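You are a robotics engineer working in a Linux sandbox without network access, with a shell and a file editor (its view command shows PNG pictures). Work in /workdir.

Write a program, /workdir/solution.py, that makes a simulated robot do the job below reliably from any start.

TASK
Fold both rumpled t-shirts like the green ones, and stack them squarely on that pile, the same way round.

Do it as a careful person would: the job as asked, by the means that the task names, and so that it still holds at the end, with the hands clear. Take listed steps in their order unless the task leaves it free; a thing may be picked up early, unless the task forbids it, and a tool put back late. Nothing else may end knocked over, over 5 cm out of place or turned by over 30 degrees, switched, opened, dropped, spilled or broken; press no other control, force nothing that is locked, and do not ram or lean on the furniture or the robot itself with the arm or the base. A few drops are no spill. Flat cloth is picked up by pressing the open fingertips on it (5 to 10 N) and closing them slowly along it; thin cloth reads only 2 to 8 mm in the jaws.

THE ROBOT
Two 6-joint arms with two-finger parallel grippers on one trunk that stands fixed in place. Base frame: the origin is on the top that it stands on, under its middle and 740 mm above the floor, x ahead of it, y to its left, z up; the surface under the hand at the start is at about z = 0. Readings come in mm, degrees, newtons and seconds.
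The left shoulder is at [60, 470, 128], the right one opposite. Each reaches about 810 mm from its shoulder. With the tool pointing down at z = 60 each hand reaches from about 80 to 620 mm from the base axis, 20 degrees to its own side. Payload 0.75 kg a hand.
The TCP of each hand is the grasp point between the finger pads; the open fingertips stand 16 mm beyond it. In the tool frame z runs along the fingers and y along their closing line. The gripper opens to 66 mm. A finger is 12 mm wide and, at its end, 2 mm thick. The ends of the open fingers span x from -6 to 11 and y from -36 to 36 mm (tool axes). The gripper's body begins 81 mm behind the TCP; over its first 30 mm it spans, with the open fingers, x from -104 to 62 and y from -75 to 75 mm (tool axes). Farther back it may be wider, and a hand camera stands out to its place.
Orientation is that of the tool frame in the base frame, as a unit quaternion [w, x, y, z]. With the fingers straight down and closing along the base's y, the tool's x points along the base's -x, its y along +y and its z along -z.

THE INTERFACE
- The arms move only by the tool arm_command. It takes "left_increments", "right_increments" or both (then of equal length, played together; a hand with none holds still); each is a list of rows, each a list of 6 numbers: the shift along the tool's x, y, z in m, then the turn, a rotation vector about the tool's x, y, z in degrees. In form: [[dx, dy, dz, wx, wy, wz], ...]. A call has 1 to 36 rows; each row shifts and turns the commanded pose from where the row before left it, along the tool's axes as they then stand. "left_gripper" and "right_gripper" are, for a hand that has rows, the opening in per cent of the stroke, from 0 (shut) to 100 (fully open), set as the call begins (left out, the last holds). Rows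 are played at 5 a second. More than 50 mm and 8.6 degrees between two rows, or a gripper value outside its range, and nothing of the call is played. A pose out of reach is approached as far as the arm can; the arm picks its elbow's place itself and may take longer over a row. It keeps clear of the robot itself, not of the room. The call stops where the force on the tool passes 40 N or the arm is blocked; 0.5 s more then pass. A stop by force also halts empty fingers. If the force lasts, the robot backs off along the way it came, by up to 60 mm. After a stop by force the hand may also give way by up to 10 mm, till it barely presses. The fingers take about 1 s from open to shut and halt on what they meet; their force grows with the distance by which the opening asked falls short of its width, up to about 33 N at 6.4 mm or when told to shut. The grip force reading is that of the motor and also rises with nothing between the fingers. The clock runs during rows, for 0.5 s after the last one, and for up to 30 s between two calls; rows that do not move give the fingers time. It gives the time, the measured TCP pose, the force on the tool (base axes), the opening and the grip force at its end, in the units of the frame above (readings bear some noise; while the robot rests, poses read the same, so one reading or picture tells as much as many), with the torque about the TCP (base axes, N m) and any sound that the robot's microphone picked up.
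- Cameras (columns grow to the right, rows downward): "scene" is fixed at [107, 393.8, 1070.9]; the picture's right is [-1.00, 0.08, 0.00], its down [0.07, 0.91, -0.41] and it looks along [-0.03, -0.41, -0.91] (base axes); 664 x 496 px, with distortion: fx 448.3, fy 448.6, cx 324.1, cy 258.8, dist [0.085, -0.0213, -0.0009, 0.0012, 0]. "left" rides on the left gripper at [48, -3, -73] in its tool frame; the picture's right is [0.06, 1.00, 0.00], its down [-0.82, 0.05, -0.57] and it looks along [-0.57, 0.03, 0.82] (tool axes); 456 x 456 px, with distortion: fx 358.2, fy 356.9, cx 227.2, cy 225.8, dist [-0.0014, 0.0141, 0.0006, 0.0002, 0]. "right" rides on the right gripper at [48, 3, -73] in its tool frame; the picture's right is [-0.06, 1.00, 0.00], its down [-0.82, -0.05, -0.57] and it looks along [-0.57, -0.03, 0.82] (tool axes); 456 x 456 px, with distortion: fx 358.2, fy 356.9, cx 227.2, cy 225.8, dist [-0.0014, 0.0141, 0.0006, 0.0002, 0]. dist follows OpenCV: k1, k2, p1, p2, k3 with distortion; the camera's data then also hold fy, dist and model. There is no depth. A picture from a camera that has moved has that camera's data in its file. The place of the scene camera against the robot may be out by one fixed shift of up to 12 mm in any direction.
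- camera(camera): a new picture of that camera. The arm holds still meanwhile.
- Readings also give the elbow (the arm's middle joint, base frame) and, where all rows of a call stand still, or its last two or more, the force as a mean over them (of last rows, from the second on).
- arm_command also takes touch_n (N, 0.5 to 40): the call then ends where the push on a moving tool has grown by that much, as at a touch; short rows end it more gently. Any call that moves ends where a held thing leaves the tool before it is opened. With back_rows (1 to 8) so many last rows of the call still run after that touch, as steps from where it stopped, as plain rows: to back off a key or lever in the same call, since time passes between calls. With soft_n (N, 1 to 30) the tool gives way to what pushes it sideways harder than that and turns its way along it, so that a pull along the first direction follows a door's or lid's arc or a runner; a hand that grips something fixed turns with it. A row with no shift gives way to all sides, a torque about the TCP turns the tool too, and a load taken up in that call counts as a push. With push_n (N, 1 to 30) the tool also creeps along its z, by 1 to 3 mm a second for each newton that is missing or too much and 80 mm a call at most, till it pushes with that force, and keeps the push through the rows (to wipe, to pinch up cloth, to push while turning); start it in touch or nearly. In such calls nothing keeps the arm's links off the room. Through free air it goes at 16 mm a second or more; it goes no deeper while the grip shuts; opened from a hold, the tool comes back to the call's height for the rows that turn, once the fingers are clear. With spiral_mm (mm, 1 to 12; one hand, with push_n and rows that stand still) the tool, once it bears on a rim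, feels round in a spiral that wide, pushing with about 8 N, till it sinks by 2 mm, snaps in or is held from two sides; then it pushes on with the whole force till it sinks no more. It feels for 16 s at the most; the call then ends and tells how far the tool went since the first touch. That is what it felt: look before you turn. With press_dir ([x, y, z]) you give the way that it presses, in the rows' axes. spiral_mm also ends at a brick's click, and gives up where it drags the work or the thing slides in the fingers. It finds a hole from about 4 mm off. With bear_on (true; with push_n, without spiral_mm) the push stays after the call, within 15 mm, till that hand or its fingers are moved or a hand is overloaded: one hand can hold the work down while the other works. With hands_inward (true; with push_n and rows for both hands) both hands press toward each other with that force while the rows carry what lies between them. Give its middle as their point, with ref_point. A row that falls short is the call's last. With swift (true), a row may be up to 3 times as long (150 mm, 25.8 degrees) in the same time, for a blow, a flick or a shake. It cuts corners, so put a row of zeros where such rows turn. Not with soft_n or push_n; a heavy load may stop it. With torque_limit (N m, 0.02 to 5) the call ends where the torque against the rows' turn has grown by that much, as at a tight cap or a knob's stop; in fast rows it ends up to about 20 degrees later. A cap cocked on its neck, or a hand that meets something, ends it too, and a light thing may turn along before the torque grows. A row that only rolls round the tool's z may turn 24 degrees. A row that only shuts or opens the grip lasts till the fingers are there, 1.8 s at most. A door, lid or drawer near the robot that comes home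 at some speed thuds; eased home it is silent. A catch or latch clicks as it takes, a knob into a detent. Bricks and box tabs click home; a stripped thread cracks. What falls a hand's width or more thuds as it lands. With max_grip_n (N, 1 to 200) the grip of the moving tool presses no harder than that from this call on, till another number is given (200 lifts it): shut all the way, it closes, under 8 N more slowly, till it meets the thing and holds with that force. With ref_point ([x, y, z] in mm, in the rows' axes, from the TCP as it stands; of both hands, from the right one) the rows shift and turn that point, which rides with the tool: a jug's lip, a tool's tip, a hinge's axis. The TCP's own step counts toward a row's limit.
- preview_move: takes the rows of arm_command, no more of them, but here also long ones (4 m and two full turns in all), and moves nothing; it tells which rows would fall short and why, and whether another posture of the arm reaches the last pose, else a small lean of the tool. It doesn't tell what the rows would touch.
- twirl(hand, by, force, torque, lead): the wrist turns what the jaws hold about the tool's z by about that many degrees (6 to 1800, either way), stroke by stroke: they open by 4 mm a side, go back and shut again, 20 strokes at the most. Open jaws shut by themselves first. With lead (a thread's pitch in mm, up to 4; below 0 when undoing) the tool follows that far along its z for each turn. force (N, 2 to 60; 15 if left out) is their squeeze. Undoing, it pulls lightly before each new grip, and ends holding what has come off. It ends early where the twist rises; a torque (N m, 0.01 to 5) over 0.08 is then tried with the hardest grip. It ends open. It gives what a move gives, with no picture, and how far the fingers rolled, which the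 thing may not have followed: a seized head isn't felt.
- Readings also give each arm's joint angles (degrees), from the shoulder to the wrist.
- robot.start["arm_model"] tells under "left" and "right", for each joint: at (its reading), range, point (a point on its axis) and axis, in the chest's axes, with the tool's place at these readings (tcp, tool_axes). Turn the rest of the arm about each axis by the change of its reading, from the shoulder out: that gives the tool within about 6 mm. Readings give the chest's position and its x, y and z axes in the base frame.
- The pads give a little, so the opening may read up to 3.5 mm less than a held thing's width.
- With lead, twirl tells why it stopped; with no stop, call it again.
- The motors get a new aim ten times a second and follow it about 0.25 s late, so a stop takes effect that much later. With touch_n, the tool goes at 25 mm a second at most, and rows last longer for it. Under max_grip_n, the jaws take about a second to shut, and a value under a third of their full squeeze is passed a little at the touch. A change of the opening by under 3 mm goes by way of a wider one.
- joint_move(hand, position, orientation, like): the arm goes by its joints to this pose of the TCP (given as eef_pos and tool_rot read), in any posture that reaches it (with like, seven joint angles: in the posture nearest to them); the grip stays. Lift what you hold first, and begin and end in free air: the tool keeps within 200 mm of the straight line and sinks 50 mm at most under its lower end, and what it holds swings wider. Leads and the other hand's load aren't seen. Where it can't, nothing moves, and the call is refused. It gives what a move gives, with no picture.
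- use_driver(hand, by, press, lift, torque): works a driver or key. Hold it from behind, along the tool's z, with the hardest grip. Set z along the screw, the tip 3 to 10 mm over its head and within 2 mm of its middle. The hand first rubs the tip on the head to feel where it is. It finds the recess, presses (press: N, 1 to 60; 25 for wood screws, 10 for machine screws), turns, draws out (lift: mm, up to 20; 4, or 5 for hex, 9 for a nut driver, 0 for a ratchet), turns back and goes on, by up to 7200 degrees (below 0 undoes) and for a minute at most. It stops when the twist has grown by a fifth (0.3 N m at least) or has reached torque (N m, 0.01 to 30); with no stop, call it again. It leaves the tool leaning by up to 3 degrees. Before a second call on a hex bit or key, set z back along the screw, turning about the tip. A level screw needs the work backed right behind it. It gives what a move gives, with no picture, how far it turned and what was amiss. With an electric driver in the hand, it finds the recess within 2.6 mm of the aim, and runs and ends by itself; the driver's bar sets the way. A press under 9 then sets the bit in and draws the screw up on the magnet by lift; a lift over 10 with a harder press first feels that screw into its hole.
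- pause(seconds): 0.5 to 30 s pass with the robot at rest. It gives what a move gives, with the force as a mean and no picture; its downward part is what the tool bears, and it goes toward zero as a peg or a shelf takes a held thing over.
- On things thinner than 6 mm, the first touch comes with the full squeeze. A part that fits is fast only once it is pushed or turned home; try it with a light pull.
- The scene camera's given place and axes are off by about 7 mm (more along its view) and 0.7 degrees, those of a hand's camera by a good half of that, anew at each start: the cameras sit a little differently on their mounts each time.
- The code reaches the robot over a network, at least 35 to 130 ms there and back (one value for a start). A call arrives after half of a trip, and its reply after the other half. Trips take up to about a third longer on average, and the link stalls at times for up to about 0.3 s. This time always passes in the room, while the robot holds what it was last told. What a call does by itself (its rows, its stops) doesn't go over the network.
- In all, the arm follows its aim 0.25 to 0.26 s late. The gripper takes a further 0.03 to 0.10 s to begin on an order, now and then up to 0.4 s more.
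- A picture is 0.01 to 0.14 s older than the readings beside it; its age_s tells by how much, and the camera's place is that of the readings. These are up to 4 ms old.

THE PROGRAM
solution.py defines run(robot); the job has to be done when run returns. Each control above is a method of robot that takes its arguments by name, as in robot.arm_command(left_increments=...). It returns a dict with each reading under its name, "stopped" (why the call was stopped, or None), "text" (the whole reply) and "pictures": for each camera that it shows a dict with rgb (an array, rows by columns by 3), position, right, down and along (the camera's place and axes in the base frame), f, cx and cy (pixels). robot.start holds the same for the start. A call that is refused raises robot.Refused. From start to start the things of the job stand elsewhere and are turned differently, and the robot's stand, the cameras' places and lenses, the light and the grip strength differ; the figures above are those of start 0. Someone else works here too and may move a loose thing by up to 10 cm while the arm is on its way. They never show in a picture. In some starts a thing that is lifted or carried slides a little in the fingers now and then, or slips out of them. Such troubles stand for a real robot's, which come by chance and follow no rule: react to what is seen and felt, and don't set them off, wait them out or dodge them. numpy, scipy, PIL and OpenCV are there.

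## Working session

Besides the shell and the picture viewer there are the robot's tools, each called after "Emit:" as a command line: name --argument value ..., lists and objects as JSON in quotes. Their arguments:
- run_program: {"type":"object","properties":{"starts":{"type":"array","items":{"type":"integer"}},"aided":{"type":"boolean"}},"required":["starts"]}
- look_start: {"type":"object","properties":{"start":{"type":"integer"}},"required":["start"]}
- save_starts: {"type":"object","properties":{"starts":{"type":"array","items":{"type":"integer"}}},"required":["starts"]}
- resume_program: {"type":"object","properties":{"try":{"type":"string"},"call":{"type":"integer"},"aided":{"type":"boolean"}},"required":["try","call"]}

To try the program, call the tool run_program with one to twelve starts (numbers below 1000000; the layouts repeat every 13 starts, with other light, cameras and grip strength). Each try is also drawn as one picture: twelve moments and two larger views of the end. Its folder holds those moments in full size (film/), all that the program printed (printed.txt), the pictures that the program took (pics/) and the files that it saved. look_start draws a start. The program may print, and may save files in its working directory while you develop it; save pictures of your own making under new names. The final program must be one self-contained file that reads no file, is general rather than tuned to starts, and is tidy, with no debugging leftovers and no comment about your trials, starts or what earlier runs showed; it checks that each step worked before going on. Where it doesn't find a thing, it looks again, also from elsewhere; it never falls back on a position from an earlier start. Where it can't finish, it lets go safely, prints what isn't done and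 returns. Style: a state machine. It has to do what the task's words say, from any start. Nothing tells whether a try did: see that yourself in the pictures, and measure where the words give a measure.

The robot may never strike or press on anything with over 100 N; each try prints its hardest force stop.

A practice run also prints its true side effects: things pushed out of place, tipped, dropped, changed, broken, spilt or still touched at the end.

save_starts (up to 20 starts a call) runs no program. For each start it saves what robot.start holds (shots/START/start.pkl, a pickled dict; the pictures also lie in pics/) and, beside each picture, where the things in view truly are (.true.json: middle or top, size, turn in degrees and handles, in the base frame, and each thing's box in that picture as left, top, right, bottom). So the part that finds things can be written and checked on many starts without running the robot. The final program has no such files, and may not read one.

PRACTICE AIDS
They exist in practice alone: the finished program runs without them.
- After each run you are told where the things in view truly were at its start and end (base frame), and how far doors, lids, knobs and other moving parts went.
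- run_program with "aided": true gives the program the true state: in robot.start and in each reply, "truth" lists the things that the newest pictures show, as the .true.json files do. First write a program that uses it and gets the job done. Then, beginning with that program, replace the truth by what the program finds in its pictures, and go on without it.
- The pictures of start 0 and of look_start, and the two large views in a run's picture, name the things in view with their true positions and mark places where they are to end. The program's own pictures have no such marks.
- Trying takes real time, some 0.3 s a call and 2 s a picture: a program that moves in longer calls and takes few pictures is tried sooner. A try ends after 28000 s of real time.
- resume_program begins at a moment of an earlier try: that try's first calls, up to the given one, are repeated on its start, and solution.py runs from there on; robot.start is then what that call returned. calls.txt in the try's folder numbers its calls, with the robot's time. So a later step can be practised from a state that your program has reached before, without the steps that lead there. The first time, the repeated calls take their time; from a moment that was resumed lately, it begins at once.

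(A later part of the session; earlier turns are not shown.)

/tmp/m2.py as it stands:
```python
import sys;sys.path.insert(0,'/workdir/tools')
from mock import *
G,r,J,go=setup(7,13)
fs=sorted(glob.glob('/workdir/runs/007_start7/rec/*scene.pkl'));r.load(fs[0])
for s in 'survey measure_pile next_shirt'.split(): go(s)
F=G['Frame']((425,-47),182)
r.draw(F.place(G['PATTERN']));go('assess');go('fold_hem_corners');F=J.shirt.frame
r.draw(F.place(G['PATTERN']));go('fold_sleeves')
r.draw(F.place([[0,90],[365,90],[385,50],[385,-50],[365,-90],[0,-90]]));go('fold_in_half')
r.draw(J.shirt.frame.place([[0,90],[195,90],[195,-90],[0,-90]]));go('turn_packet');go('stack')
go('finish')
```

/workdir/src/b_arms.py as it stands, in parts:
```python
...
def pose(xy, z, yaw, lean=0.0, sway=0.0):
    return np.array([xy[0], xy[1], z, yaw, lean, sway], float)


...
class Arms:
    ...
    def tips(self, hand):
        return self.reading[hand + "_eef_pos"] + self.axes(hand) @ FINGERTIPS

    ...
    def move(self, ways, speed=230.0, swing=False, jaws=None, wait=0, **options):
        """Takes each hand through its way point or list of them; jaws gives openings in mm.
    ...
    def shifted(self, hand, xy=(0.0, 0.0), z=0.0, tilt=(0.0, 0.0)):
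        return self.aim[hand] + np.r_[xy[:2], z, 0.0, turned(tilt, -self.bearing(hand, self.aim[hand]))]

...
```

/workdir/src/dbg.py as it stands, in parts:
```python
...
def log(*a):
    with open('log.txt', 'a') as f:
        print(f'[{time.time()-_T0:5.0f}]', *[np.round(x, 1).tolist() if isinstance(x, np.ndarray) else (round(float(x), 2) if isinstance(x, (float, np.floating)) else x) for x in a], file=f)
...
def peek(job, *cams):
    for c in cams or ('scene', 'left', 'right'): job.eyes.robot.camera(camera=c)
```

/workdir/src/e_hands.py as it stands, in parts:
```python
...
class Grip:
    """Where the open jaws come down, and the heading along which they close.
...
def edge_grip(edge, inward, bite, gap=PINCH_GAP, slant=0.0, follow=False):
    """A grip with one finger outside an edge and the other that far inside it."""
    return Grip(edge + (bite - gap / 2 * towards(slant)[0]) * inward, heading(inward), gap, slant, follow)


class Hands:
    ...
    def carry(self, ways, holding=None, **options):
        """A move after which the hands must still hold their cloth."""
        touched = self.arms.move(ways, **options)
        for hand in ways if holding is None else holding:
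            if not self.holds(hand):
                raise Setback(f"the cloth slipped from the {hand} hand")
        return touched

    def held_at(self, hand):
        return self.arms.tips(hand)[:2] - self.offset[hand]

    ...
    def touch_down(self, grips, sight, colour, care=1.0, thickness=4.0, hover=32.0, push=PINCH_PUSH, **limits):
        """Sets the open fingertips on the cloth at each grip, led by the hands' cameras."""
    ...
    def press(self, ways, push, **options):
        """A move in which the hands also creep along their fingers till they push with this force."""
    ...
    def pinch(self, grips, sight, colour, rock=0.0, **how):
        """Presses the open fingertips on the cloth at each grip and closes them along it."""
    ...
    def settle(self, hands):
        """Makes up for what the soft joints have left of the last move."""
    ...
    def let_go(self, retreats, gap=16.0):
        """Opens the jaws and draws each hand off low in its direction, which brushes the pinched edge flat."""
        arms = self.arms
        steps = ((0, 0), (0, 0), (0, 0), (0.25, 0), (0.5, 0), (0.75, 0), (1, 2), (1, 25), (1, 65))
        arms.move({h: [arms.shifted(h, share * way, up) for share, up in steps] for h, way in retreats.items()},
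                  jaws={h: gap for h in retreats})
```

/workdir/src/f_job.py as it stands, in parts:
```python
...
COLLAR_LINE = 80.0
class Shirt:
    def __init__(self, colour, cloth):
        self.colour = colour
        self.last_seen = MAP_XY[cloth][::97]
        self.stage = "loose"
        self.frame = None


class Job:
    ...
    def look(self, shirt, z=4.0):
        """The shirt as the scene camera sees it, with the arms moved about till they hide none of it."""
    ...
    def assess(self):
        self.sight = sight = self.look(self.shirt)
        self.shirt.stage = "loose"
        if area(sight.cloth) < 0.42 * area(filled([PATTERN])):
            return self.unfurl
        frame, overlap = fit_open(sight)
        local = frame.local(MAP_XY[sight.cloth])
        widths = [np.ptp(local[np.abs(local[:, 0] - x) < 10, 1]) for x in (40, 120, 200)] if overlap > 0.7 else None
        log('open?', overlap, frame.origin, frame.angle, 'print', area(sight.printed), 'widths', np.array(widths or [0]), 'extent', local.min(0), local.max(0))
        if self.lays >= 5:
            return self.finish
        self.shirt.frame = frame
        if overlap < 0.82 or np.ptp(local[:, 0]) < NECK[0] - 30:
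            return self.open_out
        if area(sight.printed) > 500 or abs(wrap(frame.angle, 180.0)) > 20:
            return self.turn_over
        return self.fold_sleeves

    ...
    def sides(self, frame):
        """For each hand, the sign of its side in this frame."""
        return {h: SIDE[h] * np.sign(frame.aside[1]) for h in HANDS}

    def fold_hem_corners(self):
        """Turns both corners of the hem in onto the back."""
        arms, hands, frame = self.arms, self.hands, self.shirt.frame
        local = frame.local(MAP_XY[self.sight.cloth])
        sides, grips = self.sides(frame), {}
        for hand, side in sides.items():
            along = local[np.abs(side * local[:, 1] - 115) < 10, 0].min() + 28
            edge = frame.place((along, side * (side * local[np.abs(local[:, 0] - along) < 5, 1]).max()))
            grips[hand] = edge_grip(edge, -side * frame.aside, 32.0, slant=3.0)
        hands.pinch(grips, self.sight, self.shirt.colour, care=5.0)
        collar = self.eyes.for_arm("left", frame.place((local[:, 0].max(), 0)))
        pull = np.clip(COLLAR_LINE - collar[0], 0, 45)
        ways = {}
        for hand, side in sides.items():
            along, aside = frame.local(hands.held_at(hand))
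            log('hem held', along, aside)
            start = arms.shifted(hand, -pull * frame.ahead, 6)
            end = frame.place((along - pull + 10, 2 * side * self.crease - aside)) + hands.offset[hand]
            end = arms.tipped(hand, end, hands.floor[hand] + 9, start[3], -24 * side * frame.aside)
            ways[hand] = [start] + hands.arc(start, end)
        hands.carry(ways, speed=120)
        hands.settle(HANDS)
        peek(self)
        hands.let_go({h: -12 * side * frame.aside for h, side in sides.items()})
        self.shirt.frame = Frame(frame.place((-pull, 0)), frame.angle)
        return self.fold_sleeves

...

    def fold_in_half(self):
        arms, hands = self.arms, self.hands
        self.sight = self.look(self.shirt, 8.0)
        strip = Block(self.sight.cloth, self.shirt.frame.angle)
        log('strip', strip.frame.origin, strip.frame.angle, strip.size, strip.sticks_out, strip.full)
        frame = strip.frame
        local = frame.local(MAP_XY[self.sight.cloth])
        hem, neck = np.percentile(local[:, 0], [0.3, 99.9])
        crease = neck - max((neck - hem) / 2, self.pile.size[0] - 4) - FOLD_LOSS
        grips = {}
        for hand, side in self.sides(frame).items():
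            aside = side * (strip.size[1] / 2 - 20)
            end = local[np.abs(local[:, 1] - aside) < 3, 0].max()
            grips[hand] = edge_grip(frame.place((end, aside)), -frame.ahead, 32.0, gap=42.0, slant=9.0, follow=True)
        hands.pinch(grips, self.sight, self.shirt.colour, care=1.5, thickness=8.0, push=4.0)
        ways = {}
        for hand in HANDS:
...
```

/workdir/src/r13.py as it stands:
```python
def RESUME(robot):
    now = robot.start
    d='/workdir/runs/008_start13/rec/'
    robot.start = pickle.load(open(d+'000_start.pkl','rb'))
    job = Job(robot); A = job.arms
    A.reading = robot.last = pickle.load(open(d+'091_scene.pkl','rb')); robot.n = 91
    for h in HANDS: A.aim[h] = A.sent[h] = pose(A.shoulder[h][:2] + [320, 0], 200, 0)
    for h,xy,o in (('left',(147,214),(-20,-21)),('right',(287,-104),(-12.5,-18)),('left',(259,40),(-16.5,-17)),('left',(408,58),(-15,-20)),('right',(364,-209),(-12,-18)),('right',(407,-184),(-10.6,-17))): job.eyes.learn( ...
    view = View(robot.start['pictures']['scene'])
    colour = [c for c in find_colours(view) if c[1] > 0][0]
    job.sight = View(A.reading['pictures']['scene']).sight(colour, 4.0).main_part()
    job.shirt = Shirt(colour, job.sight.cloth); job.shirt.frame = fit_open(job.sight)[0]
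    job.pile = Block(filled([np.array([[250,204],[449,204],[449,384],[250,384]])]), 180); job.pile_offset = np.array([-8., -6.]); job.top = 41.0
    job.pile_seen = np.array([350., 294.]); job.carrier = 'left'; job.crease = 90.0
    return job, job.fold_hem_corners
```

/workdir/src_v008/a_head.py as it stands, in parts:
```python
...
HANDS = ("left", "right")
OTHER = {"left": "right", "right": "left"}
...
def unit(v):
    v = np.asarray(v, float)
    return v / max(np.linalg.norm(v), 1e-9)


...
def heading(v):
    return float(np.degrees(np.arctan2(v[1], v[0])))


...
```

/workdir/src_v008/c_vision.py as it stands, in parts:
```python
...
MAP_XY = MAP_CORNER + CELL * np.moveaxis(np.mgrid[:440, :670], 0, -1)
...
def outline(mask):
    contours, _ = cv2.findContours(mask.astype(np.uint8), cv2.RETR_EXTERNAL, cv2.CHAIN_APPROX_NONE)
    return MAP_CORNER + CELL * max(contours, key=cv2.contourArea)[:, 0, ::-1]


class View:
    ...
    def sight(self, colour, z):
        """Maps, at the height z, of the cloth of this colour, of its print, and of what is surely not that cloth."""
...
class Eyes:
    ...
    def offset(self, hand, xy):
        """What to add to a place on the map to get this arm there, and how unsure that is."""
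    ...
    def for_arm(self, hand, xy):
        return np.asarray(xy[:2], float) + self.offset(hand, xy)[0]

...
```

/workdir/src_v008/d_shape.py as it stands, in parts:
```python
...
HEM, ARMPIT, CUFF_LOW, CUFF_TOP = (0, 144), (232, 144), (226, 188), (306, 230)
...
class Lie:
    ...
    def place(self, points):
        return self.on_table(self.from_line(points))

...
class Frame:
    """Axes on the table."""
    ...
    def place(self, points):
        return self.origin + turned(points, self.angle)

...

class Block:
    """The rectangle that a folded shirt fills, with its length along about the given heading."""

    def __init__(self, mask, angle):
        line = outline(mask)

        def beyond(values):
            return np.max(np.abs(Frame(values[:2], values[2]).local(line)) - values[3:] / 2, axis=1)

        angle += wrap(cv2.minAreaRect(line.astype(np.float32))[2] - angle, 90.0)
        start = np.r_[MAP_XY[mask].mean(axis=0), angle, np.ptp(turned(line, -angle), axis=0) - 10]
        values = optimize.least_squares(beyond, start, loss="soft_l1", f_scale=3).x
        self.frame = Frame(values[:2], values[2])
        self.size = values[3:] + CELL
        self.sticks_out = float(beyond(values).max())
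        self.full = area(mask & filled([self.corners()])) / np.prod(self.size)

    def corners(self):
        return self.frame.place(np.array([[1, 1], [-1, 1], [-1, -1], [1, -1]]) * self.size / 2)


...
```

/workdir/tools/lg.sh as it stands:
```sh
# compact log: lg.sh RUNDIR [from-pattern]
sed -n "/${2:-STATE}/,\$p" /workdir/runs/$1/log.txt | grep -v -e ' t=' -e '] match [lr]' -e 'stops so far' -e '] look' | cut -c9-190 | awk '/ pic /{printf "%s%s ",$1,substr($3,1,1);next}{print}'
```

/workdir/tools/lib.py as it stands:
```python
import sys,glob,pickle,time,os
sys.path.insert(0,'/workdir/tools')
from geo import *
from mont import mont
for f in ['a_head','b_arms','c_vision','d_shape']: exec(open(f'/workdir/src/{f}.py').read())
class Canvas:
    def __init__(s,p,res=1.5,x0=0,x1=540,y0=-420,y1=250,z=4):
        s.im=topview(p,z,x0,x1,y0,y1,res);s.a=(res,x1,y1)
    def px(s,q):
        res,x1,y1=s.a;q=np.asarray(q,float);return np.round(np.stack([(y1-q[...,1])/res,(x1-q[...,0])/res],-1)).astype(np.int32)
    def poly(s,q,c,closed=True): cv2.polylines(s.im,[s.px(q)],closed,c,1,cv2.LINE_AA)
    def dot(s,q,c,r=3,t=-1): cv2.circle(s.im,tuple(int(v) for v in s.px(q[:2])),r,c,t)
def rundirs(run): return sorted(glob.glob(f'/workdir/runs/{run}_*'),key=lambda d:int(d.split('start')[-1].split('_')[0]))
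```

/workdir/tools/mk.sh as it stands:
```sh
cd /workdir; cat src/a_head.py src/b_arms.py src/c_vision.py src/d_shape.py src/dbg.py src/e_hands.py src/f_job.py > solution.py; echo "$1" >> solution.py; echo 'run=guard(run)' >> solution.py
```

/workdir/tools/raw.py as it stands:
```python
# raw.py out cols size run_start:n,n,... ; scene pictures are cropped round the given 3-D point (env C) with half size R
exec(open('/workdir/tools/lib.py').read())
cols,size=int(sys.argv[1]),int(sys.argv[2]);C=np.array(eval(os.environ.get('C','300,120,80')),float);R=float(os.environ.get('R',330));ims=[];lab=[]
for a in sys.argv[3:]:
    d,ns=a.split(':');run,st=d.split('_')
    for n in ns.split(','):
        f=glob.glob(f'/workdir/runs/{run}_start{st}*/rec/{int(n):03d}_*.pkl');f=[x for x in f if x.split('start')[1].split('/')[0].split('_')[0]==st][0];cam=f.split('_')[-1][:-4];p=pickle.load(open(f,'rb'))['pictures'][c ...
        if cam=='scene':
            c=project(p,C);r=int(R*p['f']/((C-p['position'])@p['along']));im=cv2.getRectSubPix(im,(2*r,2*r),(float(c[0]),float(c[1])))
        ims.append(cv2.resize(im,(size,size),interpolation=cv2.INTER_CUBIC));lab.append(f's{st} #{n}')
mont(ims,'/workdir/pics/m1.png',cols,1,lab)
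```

View /workdir/pics/m1.png

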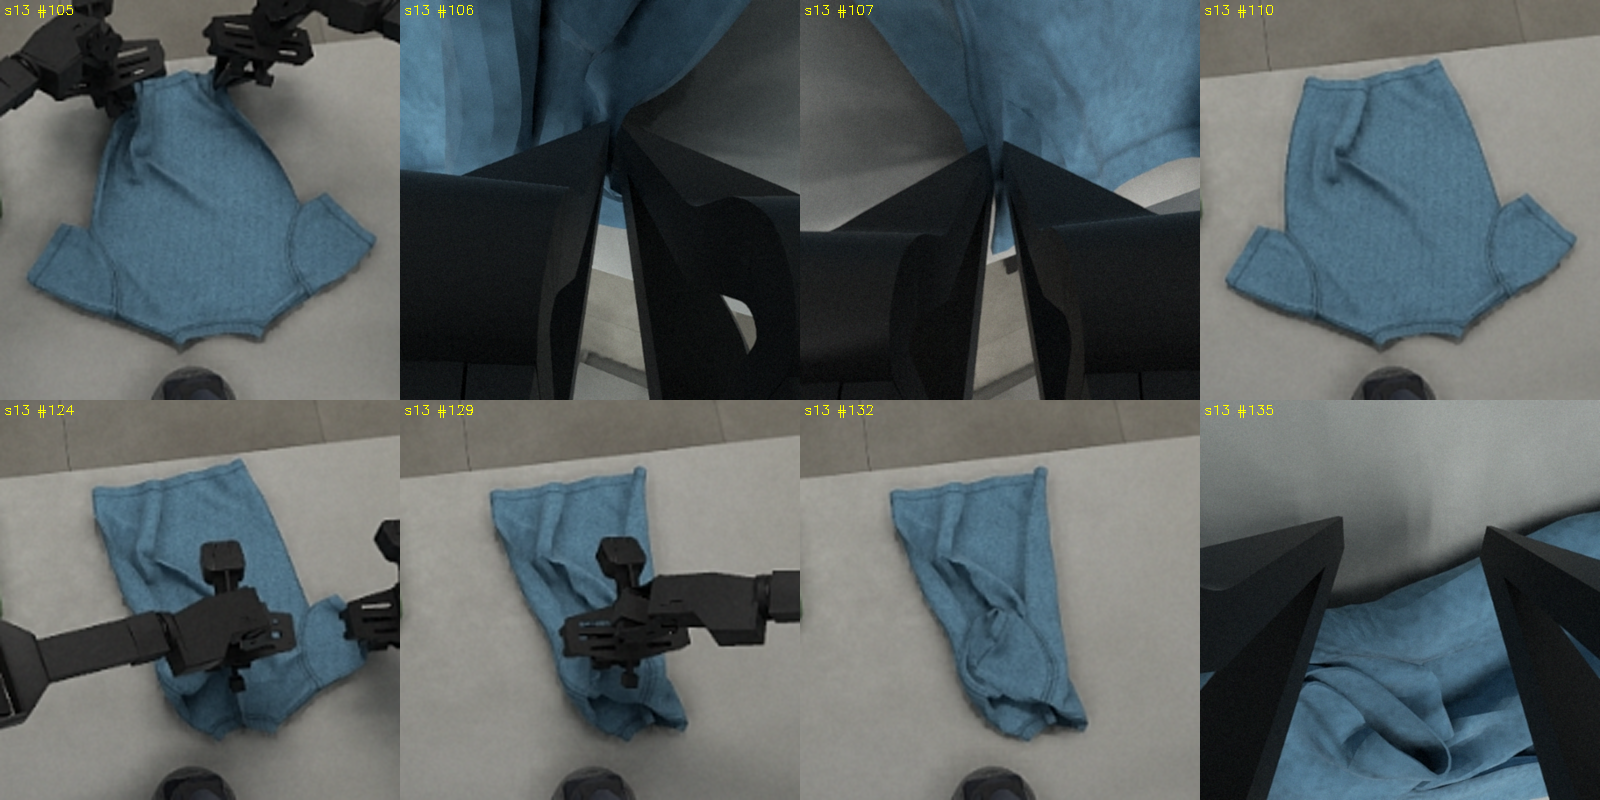

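```bash
cd /workdir && python3 - <<'E'
p='src/f_job.py';s=open(p).read()
a=s.index('    def fold_hem_corners');b=s.index('    def fold_in_half')
s=s[:a]+'''    def fold_side(self):
        """Takes a cuff and the corner of the hem below it, and turns that side over onto the back."""
        arms, hands, shirt = self.arms, self.hands, self.shirt
        near = HANDS[shirt.sides_folded]
        far, frame = OTHER[near], shirt.frame
        side = self.sides(frame)[near]
        if shirt.sides_folded:
            self.sight = self.look(shirt)
        shirt.frame = frame = side_frame(self.sight, frame, side)
        log('frame', frame.origin, frame.angle)
        local = frame.local(MAP_XY[self.sight.cloth])
        inward = -side * frame.aside
        cuff = frame.place((284, side * (side * local[np.abs(local[:, 0] - 284) < 3, 1]).max()))
        diagonal = unit(inward + frame.ahead)
        grips = {near: edge_grip(cuff, inward, 35.0, gap=38.0, slant=2.0),
                 far: Grip(frame.place((0, side * HEM[1])) + 21 * diagonal, heading(diagonal) + 90)}
        hands.pinch(grips, self.sight, shirt.colour, care=2.0)
        held = {h: frame.local(hands.held_at(h)) for h in HANDS}
        lengths = {h: side * held[h][1] - self.crease for h in HANDS}
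        log('held', held)
        ways = {}
        for h in HANDS:
            ways[h] = []
            for stage in (lengths[far] + 10, 0, -lengths[far] - 10, -lengths[near]):
                out = np.clip(stage, -lengths[h], lengths[h])
                height = lengths[h] - abs(out) + (14 if stage >= 0 else 26)
                xy = frame.place((held[h][0], side * (self.crease + out))) + hands.offset[h]
                ways[h].append(pose(xy, hands.floor[h] + height, *arms.aim[h][3:]))
        hands.carry({h: w[:2] for h, w in ways.items()}, speed=130)
        peek(self)
        hands.carry({h: w[2:] for h, w in ways.items()}, speed=130)
        hands.settle(HANDS)
        hands.carry({h: arms.shifted(h, z=hands.floor[h] + 10 + 5 * shirt.sides_folded * (h == near) - arms.tips(h)[2]) for h in HANDS})
        log('folded', {h: frame.local(hands.held_at(h)).round() for h in HANDS})
        peek(self)
        hands.let_go({near: 25 * inward, far: 5 * inward}, gap=24.0)
        shirt.sides_folded += 1
        return self.fold_side if shirt.sides_folded < 2 else self.fold_in_half

'''+s[b:]
s=s.replace('''        self.frame = None
''','''        self.frame = None
        self.sides_folded = 0
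''')
s=s.replace('''        frame = strip.frame
''','''        frame = strip.frame
        if strip.full < 0.93: return self.finish
''')
open(p,'w').write(s)
p='src/d_shape.py';s=open(p).read()
s=s.replace('''class Block:''','''def side_frame(sight, frame, side):
    """The frame of an open shirt, made exact by the seam on one side and the hem next to it."""
    line = frame.local(outline(sight.cloth))
    seam = line[(np.abs(line[:, 0] - 115) < 85) & (side * line[:, 1] > 60)]
    frame = Frame(frame.origin, frame.angle + np.degrees(np.polyfit(*seam.T, 1)[0]))
    line = frame.local(outline(sight.cloth))
    seam = np.median(line[(np.abs(line[:, 0] - 115) < 85) & (side * line[:, 1] > 60), 1])
    hem = np.median(line[(line[:, 0] < 80) & (np.abs(line[:, 1] - seam + side * 45) < 30), 0])
    return Frame(frame.place((hem, seam - side * HEM[1])), frame.angle)


class Block:''')
open(p,'w').write(s)
E
sed -i 's/job.fold_hem_corners/job.fold_side/' src/r13.py
sed -i "s/go('fold_hem_corners')/go('fold_side')/;s/go('fold_sleeves')/go('fold_side')/" /tmp/m2.py; sed -i 's/return self.fold_sleeves/return self.fold_side/' src/f_job.py
sh tools/mk.sh "$(cat src/r13.py)
LIMIT=1;MAXCLOCK=400;P=dict(peek=1,stop=('assess','fold_in_half'))"; python3 /tmp/m2.py; grep -e frame -e 'pinch ' /tmp/mock_start13/log.txt;
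```

```text
survey -> measure_pile sim 1 cpu 0.4
measure_pile -> next_shirt sim 8 cpu 0.6
next_shirt -> make_room sim 0 cpu 0.0
assess -> fold_side sim 1 cpu 0.4
fold_side -> fold_side sim 14 cpu 1.4
   WARN clear 5 strain 0 twist 83 roll 9 {'left': [380.0, 470.0, 200.0, 0.0, 0.0, 0.0], 'right': [380.0, -470.0, 200.0, 0.0, 0.0, 0.0]}
fold_side -> fold_in_half sim 17 cpu 1.5
fold_in_half -> SETBACK the hands cannot get at the cloth sim 2 cpu 0.4
turn_packet -> stack sim 10 cpu 0.8
stack -> check_stack sim 26 cpu 2.0
finish -> None sim 1 cpu 0.1
[    1] frame [424.3, -48.1] -178.53
[    2] pinch {'left': [135.0, 148.0, 22.0, 1.0, 2.0, -0.0], 'right': [406.0, 81.0, 22.0, 46.0, 29.0, -6.0]} 69.58
[    3] frame [425.9, -49.3] -178.62
[    3] pinch {'right': [148.0, -258.0, 22.0, 1.0, 2.0, 1.0], 'left': [415.0, -178.0, 22.0, -59.0, 50.0, 2.0]} 97.63
[    5] pinch {'right': [329.0, -54.0, 22.0, 57.0, 0.0, 0.0]} 235.95
[    6] pinch {'left': [272.0, 26.0, 22.0, 1.0, 12.0, -5.0], 'right': [274.0, -134.0, 22.0, 1.0, 11.0, 7.0]} 39.05
```

```bash
cd /workdir && python3 - <<'E'
p='src/f_job.py';s=open(p).read()
s=s.replace('''        crease = neck - max(''','''        lacking = COLLAR_LINE - self.eyes.for_arm("left", frame.place((neck, 0)))[0]
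        if lacking > 8:
            hands.touch_down({"right": Grip(frame.place((hem + 60, 0)), frame.angle + 90, gap=50.0)}, self.sight, self.shirt.colour, push=4.0)
            hands.press({"right": arms.shifted("right", -(lacking + 10) * frame.ahead)}, 4.0, speed=50)
            arms.move({"right": arms.shifted("right", z=50)})
            return self.fold_in_half
        crease = neck - max(''')
open(p,'w').write(s)
E
sh tools/mk.sh "$(cat src/r13.py)
LIMIT=1;MAXCLOCK=290;P=dict(peek=1,stop=('assess',))"; python3 /tmp/m2.py | tail -6
```

```text
   WARN clear 5 strain 0 twist 83 roll 9 {'left': [380.0, 470.0, 200.0, 0.0, 0.0, 0.0], 'right': [380.0, -470.0, 200.0, 0.0, 0.0, 0.0]}
fold_side -> fold_in_half sim 17 cpu 1.2
fold_in_half -> fold_in_half sim 10 cpu 0.5
turn_packet -> stack sim 12 cpu 0.6
stack -> check_stack sim 26 cpu 1.4
finish -> None sim 1 cpu 0.0
```

Emit:
resume_program --try "008_start13" --call 91 --aided true

```text
start 13: the program ran to its end; ended at 253 s after 106 calls; force stops 0; side effects: none; picture: runs/012_start13/film.png
truly, at the start (base frame, mm): yellow t-shirt middle [265.0, -373.0, 22.0], its own corners (two of the hem, then the upper outer ends) [[300.0, -359.0, 6.0], [317.0, -372.0, 2.0], [253.0, -318.0, 3.0], [328.0, -432.0, 1.0]], the middle of its top edge [220.0, -383.0, 4.0], 25% lying open; blue t-shirt middle [33.0, 242.0, 22.0], its own corners (two of the hem, then the upper outer ends) [[116.0, 265.0, 2.0], [22.0, 325.0, 1.0], [-33.0, 300.0, 1.0], [145.0, 197.0, 1.0]], the middle of its top edge [-28.0, 232.0, 2.0], 25% lying open; folded green t-shirt middle [350.0, 294.0, 30.0], turned 91.0 degrees; folded green t-shirt middle [344.0, 288.0, 10.0], turned 89.0 degrees; grey plug middle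 [433.0, -706.0, 6.0], turned 0.0 degrees; red plug middle [292.0, -699.0, 7.0], turned 0.0 degrees; blue plug middle [386.0, -731.0, 7.0], turned 0.0 degrees; black plug middle [339.0, -741.0, 6.0], turned 0.0 degrees
truly, at the end (base frame, mm): yellow t-shirt middle [335.0, -473.0, 20.0], its own corners (two of the hem, then the upper outer ends) [[361.0, -454.0, 6.0], [376.0, -466.0, 2.0], [329.0, -401.0, 2.0], [389.0, -524.0, 1.0]], the middle of its top edge [279.0, -472.0, 4.0], 25% lying open; blue t-shirt middle [443.0, -41.0, 13.0], its own corners (two of the hem, then the upper outer ends) [[416.0, -172.0, 8.0], [288.0, -11.0, 12.0], [469.0, -40.0, 14.0], [420.0, -36.0, 13.0]], the middle of its top edge [400.0, -86.0, 7.0], 29% lying open; folded green t-shirt middle [350.0, 294.0, 30.0], turned 91.0 degrees; folded green t-shirt middle [344.0, 288.0, 10.0], turned 89.0 degrees; grey plug middle [433.0, -706.0, 6.0], turned 0.0 degrees; red plug middle [292.0, -699.0, 7.0], turned 0.0 degrees; blue plug middle [386.0, -731.0, 7.0], turned 0.0 degrees; black plug middle [339.0, -741.0, 6.0], turned 0.0 degrees
```

```bash
cd /workdir; sh tools/lg.sh 012_start13
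```

```text
STATE fold_side
frame [438.9, -27.6] -178.44
pinch {'left': [131.0, 153.0, 22.0, 2.0, 2.0, -0.0], 'right': [408.0, 83.0, 22.0, 47.0, 29.0, -6.0]} 76.1
#93s MOVED?
#94l #95r #98l contact left miss [0.2, 0.7] z 5.26 slant 2.63 rematch [0.0, -2.0]
#99r contact right miss [-3.6, -4.6] z 3.88 slant -0.12 rematch [2.0, 0.0]
pinched left miss [-0.3, 2.3] 6.13 2.4
pinched right miss [-7.5, -3.1] 3.49 3.7
#101l #102r held {'left': array([ 283.73866185, -205.2090492 ]), 'right': array([   7.24451818, -132.03477205])}
#104s #105l #106r settle {'left': [10.0, -15.0, 10.0, 0.0, 5.0, 1.0], 'right': [6.0, 6.0, 10.0, -1.0, 2.0, -0.0]}
settled {'left': [2.0, -12.0, 15.0], 'right': [2.0, 4.0, 17.0]}
folded {'left': array([285.,  16.]), 'right': array([  9., -45.])}
#110s #111l #112r STATE fold_side
#115s frame [450.9, -26.1] -179.45
pinch {'right': [157.0, -252.0, 22.0, 1.0, 2.0, 1.0], 'left': [425.0, -172.0, 22.0, -59.0, 50.0, 1.0]} 99.42
#117s #118r #119l #122r contact right miss [0.5, -0.5] z 2.54 slant 2.06 rematch [4.0, -12.0]
#123l contact left miss [-0.3, -0.0] z 17.35 slant 12.21 rematch [10.0, -32.0]
pinched right miss [0.8, -0.6] 1.41 3.0
pinched left miss [9.5, 6.5] 15.7 1.9
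#125r #126l held {'left': array([ 24.41218787, 135.55582504]), 'right': array([284.7826418 , 206.51243527])}
#128s #129l #130r settle {'left': [11.0, -9.0, 10.0, 1.0, 3.0, -0.0], 'right': [2.0, 11.0, 6.0, -0.0, 2.0, 0.0]}
settled {'left': [1.0, -9.0, 25.0], 'right': [2.0, -2.0, 1.0]}
folded {'left': array([25., 37.]), 'right': array([285., -32.])}
#134s #135l #136r STATE fold_in_half
#139s strip [276.6, -33.8] -178.71 [366.3, 143.6] 20.81 0.96
pinch {'right': [388.0, -48.0, 22.0, 1.0, 0.0, 0.0]} 272.0
#141s #142r #145r contact right miss [-0.2, -1.2] z 1.8 slant -0.11 rematch [4.0, -2.0]
STATE fold_in_half
#149s strip [288.1, -33.1] -177.44 [369.7, 146.0] 27.77 0.96
pinch {'left': [99.0, -5.0, 22.0, -102.0, 31.0, -0.0], 'right': [96.0, -111.0, 22.0, 93.0, 31.0, -5.0]} 16.42
#151s #152l #153r #156l contact left miss [1.2, -1.3] z 12.56 slant 0.99 rematch [4.0, 12.0]
#157r contact right miss [0.6, -1.0] z 3.38 slant 8.23 rematch [-2.0, -6.0]
#159l #160r #162l #163r pinched left miss [0.4, -1.5] 12.98 1.7
pinched right miss [2.5, -0.3] 4.74 1.7
#165l #166r half [4, 2, 5, 26, 52, 70] [51.09472752811025, 44.992804549645705]
#168s #169l #170r settle {'left': [12.0, -11.0, 7.0, -1.0, 2.0, -1.0], 'right': [6.0, 1.0, 8.0, 0.0, 1.0, 1.0]}
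settled {'left': [0.0, -3.0, 6.0], 'right': [0.0, 1.0, 4.0]}
#173s #174l #175r STATE turn_packet
#178s packet [425.1, -31.1] -12.43 [172.2, 171.0] 21.98 0.9
pinch {'right': [415.0, -48.0, 22.0, 138.0, 0.0, 0.0]} 285.11
#180s #181r #184r contact right miss [-1.4, -0.5] z 6.8 slant 0.11 rematch [0.0, 0.0]
#186s #187r #189s #190r #192s #193r STATE stack
#196s packet [431.1, -32.1] -149.88 [200.0, 172.5] 13.18 0.93
STATE finish
#197s 
```

```bash
cd /workdir && C=300,-40,20 R=260 python3 tools/raw.py 4 400 012_13:104,110,115,123,128,134,139,149,168,173,178,196; grep -h -e '#10[3789] ' -e '#1[2][0147] ' -e '#13[123] ' runs/012_start13/log.txt | cut -c9-100
```

```text
   #103 t=159.4 l n=7 p=[129.4, 60.0, 140.1] F=[-0.3, 3.5, -0.5] o=2.4 ff=33.1  
   #103 t=159.4 r n=7 p=[409.3, 36.1, 49.8] F=[3.7, 5.6, -1.1] o=3.7 ff=10.2  
   #107 t=161.8 l n=7 p=[130.0, -48.2, 31.4] F=[-0.4, 5.8, 1.1] o=2.4 ff=32.9  
   #107 t=161.8 r n=7 p=[409.6, -6.0, 24.4] F=[2.6, 3.1, -0.5] o=3.7 ff=11.0  
   #108 t=162.7 l n=1 p=[137.4, -61.8, 33.2] F=[-0.2, 2.3, -0.9] o=2.4 ff=32.5  
   #108 t=162.7 r n=1 p=[412.6, -4.6, 27.5] F=[-0.1, 1.5, -2.6] o=3.7 ff=11.2  
   #109 t=163.6 l n=1 p=[138.4, -64.4, 33.7] F=[0.0, -0.9, 0.6] o=2.4 ff=33.0  
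   #109 t=163.6 r n=1 p=[413.1, -3.8, 28.9] F=[0.2, 1.3, -1.2] o=3.7 ff=10.6  
   #120 t=180.4 l n=3 p=[418.5, -161.9, 28.2] F=[-2.8, 5.6, 12.9] o=34.2 ff=0.1  
   #120 t=180.4 r n=3 p=[157.0, -254.2, 27.8] F=[-0.7, 0.6, 1.3] o=37.7 ff=0.0  
   #121 t=182.0 l n=5 p=[418.7, -162.0, 28.2] F=[-3.0, 5.2, 12.1] o=34.3 ff=0.0 push_n=6 
   #121 t=182.0 r n=5 p=[154.8, -253.4, 19.2] F=[0.6, -0.8, 2.3] o=37.7 ff=0.0 push_n=6 
   #124 t=183.9 l n=4 p=[409.3, -169.0, 27.2] F=[-0.1, -2.7, 12.0] o=1.9 ff=0.4 right_grippe
   #124 t=183.9 r n=4 p=[154.5, -253.3, 17.4] F=[-0.8, -0.5, 3.2] o=3.0 ff=33.7 right_grippe
   #127 t=186.4 l n=8 p=[401.1, -110.6, 34.2] F=[4.1, -6.9, -1.1] o=1.7 ff=0.1  
   #127 t=186.4 r n=8 p=[151.9, -143.8, 142.0] F=[-1.1, -3.2, -0.9] o=2.9 ff=32.8  
   #131 t=188.9 l n=7 p=[397.1, -69.8, 27.1] F=[1.9, -5.5, 4.7] o=1.7 ff=0.0  
   #131 t=188.9 r n=7 p=[150.6, -31.1, 37.2] F=[-1.0, -3.8, 1.1] o=3.0 ff=32.9  
   #132 t=189.7 l n=1 p=[407.0, -69.9, 28.1] F=[-1.7, 4.2, 1.7] o=1.7 ff=0.0  
   #132 t=189.7 r n=1 p=[150.8, -18.4, 42.3] F=[-0.6, -4.6, 0.5] o=3.0 ff=33.2  
   #133 t=190.6 l n=1 p=[407.5, -70.8, 29.5] F=[-1.6, 2.7, 0.1] o=1.7 ff=0.0  
   #133 t=190.6 r n=1 p=[151.9, -15.4, 36.6] F=[1.1, 0.7, 1.5] o=3.0 ff=32.8  
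```

View /workdir/pics/m1.png

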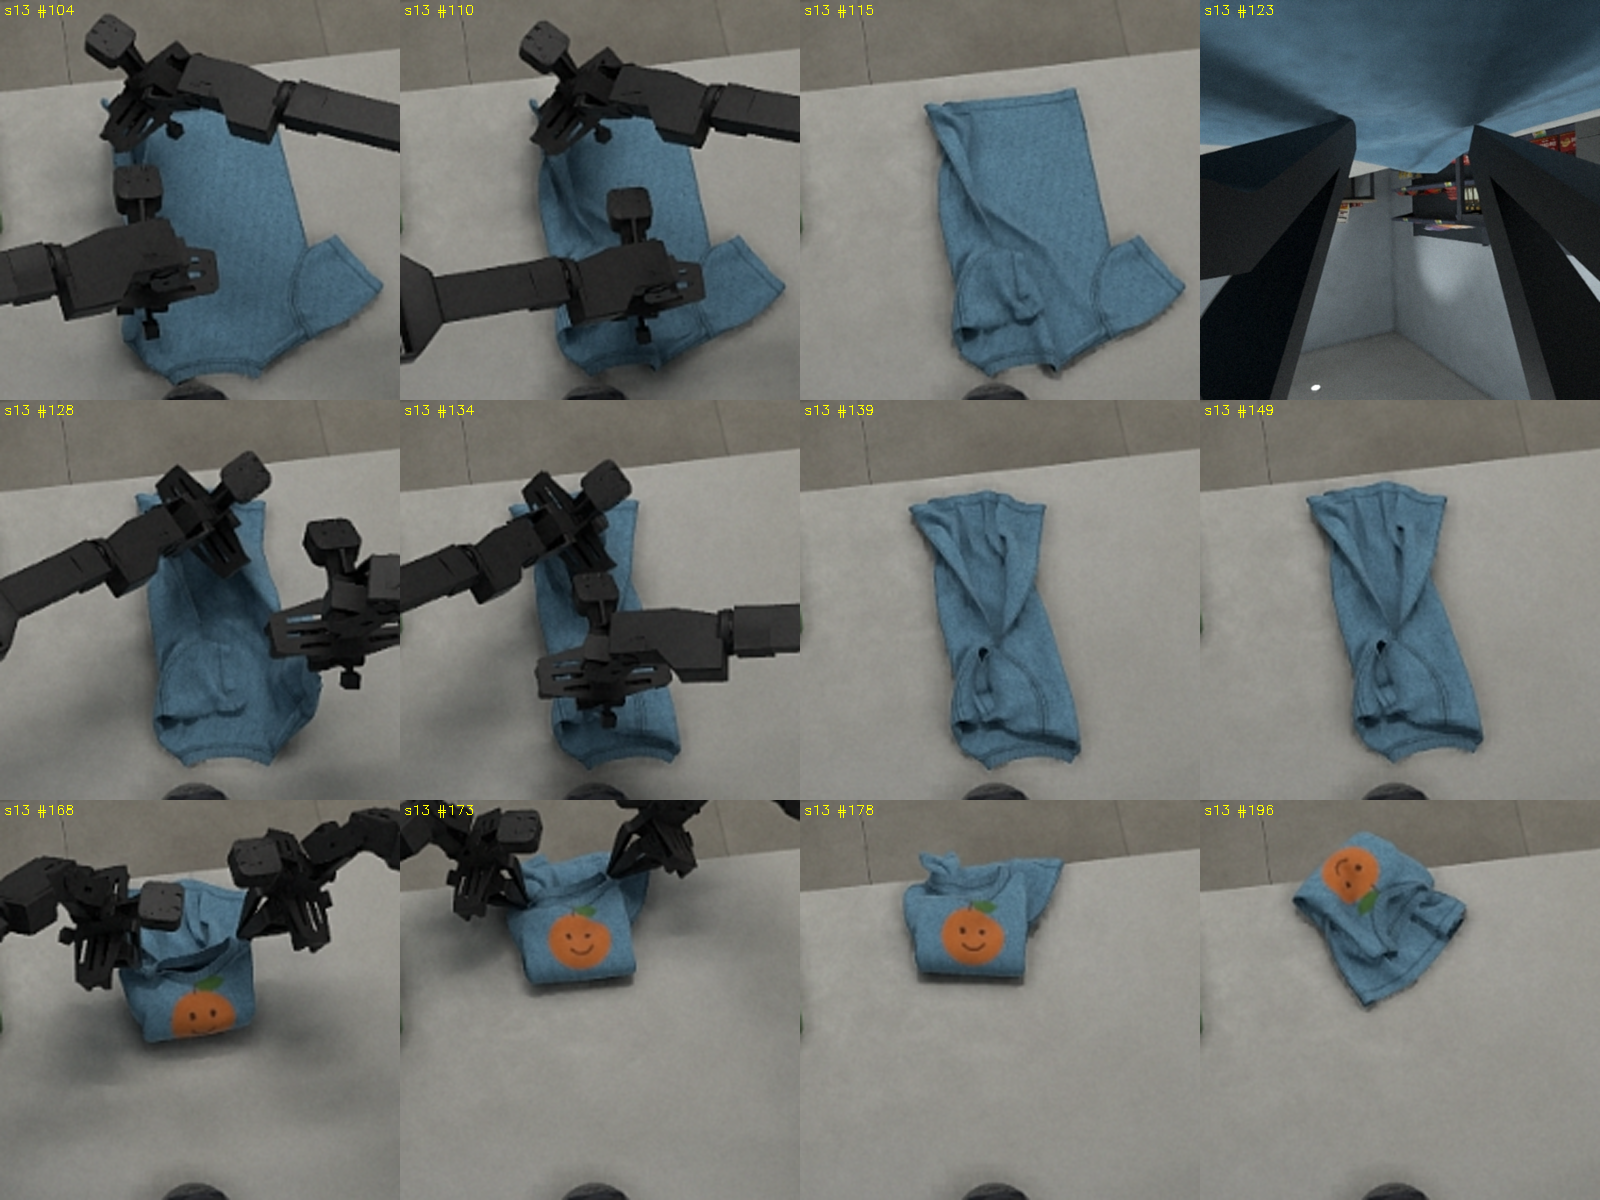

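```bash
cd /workdir; ls; ls runs | tail -20; wc -l src/*.py tools/*; cat tools/mk.sh
```

```text
pics
runs
shots
solution.py
src
src_v008
start0
tools
007_start6
007_start7
007_start8
007_start9
008_start12
008_start13
008_start14
008_start15
008_start16
008_start17
008_start18
008_start19
008_start20
008_start21
008_start22
008_start23
009_start13
010_start13
011_start13
012_start13
   42 src/a_head.py
  243 src/b_arms.py
  232 src/c_vision.py
  184 src/d_shape.py
   56 src/dbg.py
   27 src/e1.py
   19 src/e2.py
   18 src/e3.py
   68 src/e4.py
  164 src/e_hands.py
  447 src/f_job.py
   66 src/lib0.py
   15 src/r13.py
   20 src/x1.py
   14 tools/c1.py
   13 tools/c2.py
   18 tools/c3.py
   28 tools/geo.py
    2 tools/lg.sh
   13 tools/lib.py
    1 tools/mk.sh
   69 tools/mock.py
   14 tools/mont.py
   11 tools/raw.py
   20 tools/seq.py
   12 tools/states.py
   20 tools/tv.py
 1836 total
cd /workdir; cat src/a_head.py src/b_arms.py src/c_vision.py src/d_shape.py src/dbg.py src/e_hands.py src/f_job.py > solution.py; echo "$1" >> solution.py; echo 'run=guard(run)' >> solution.py
```

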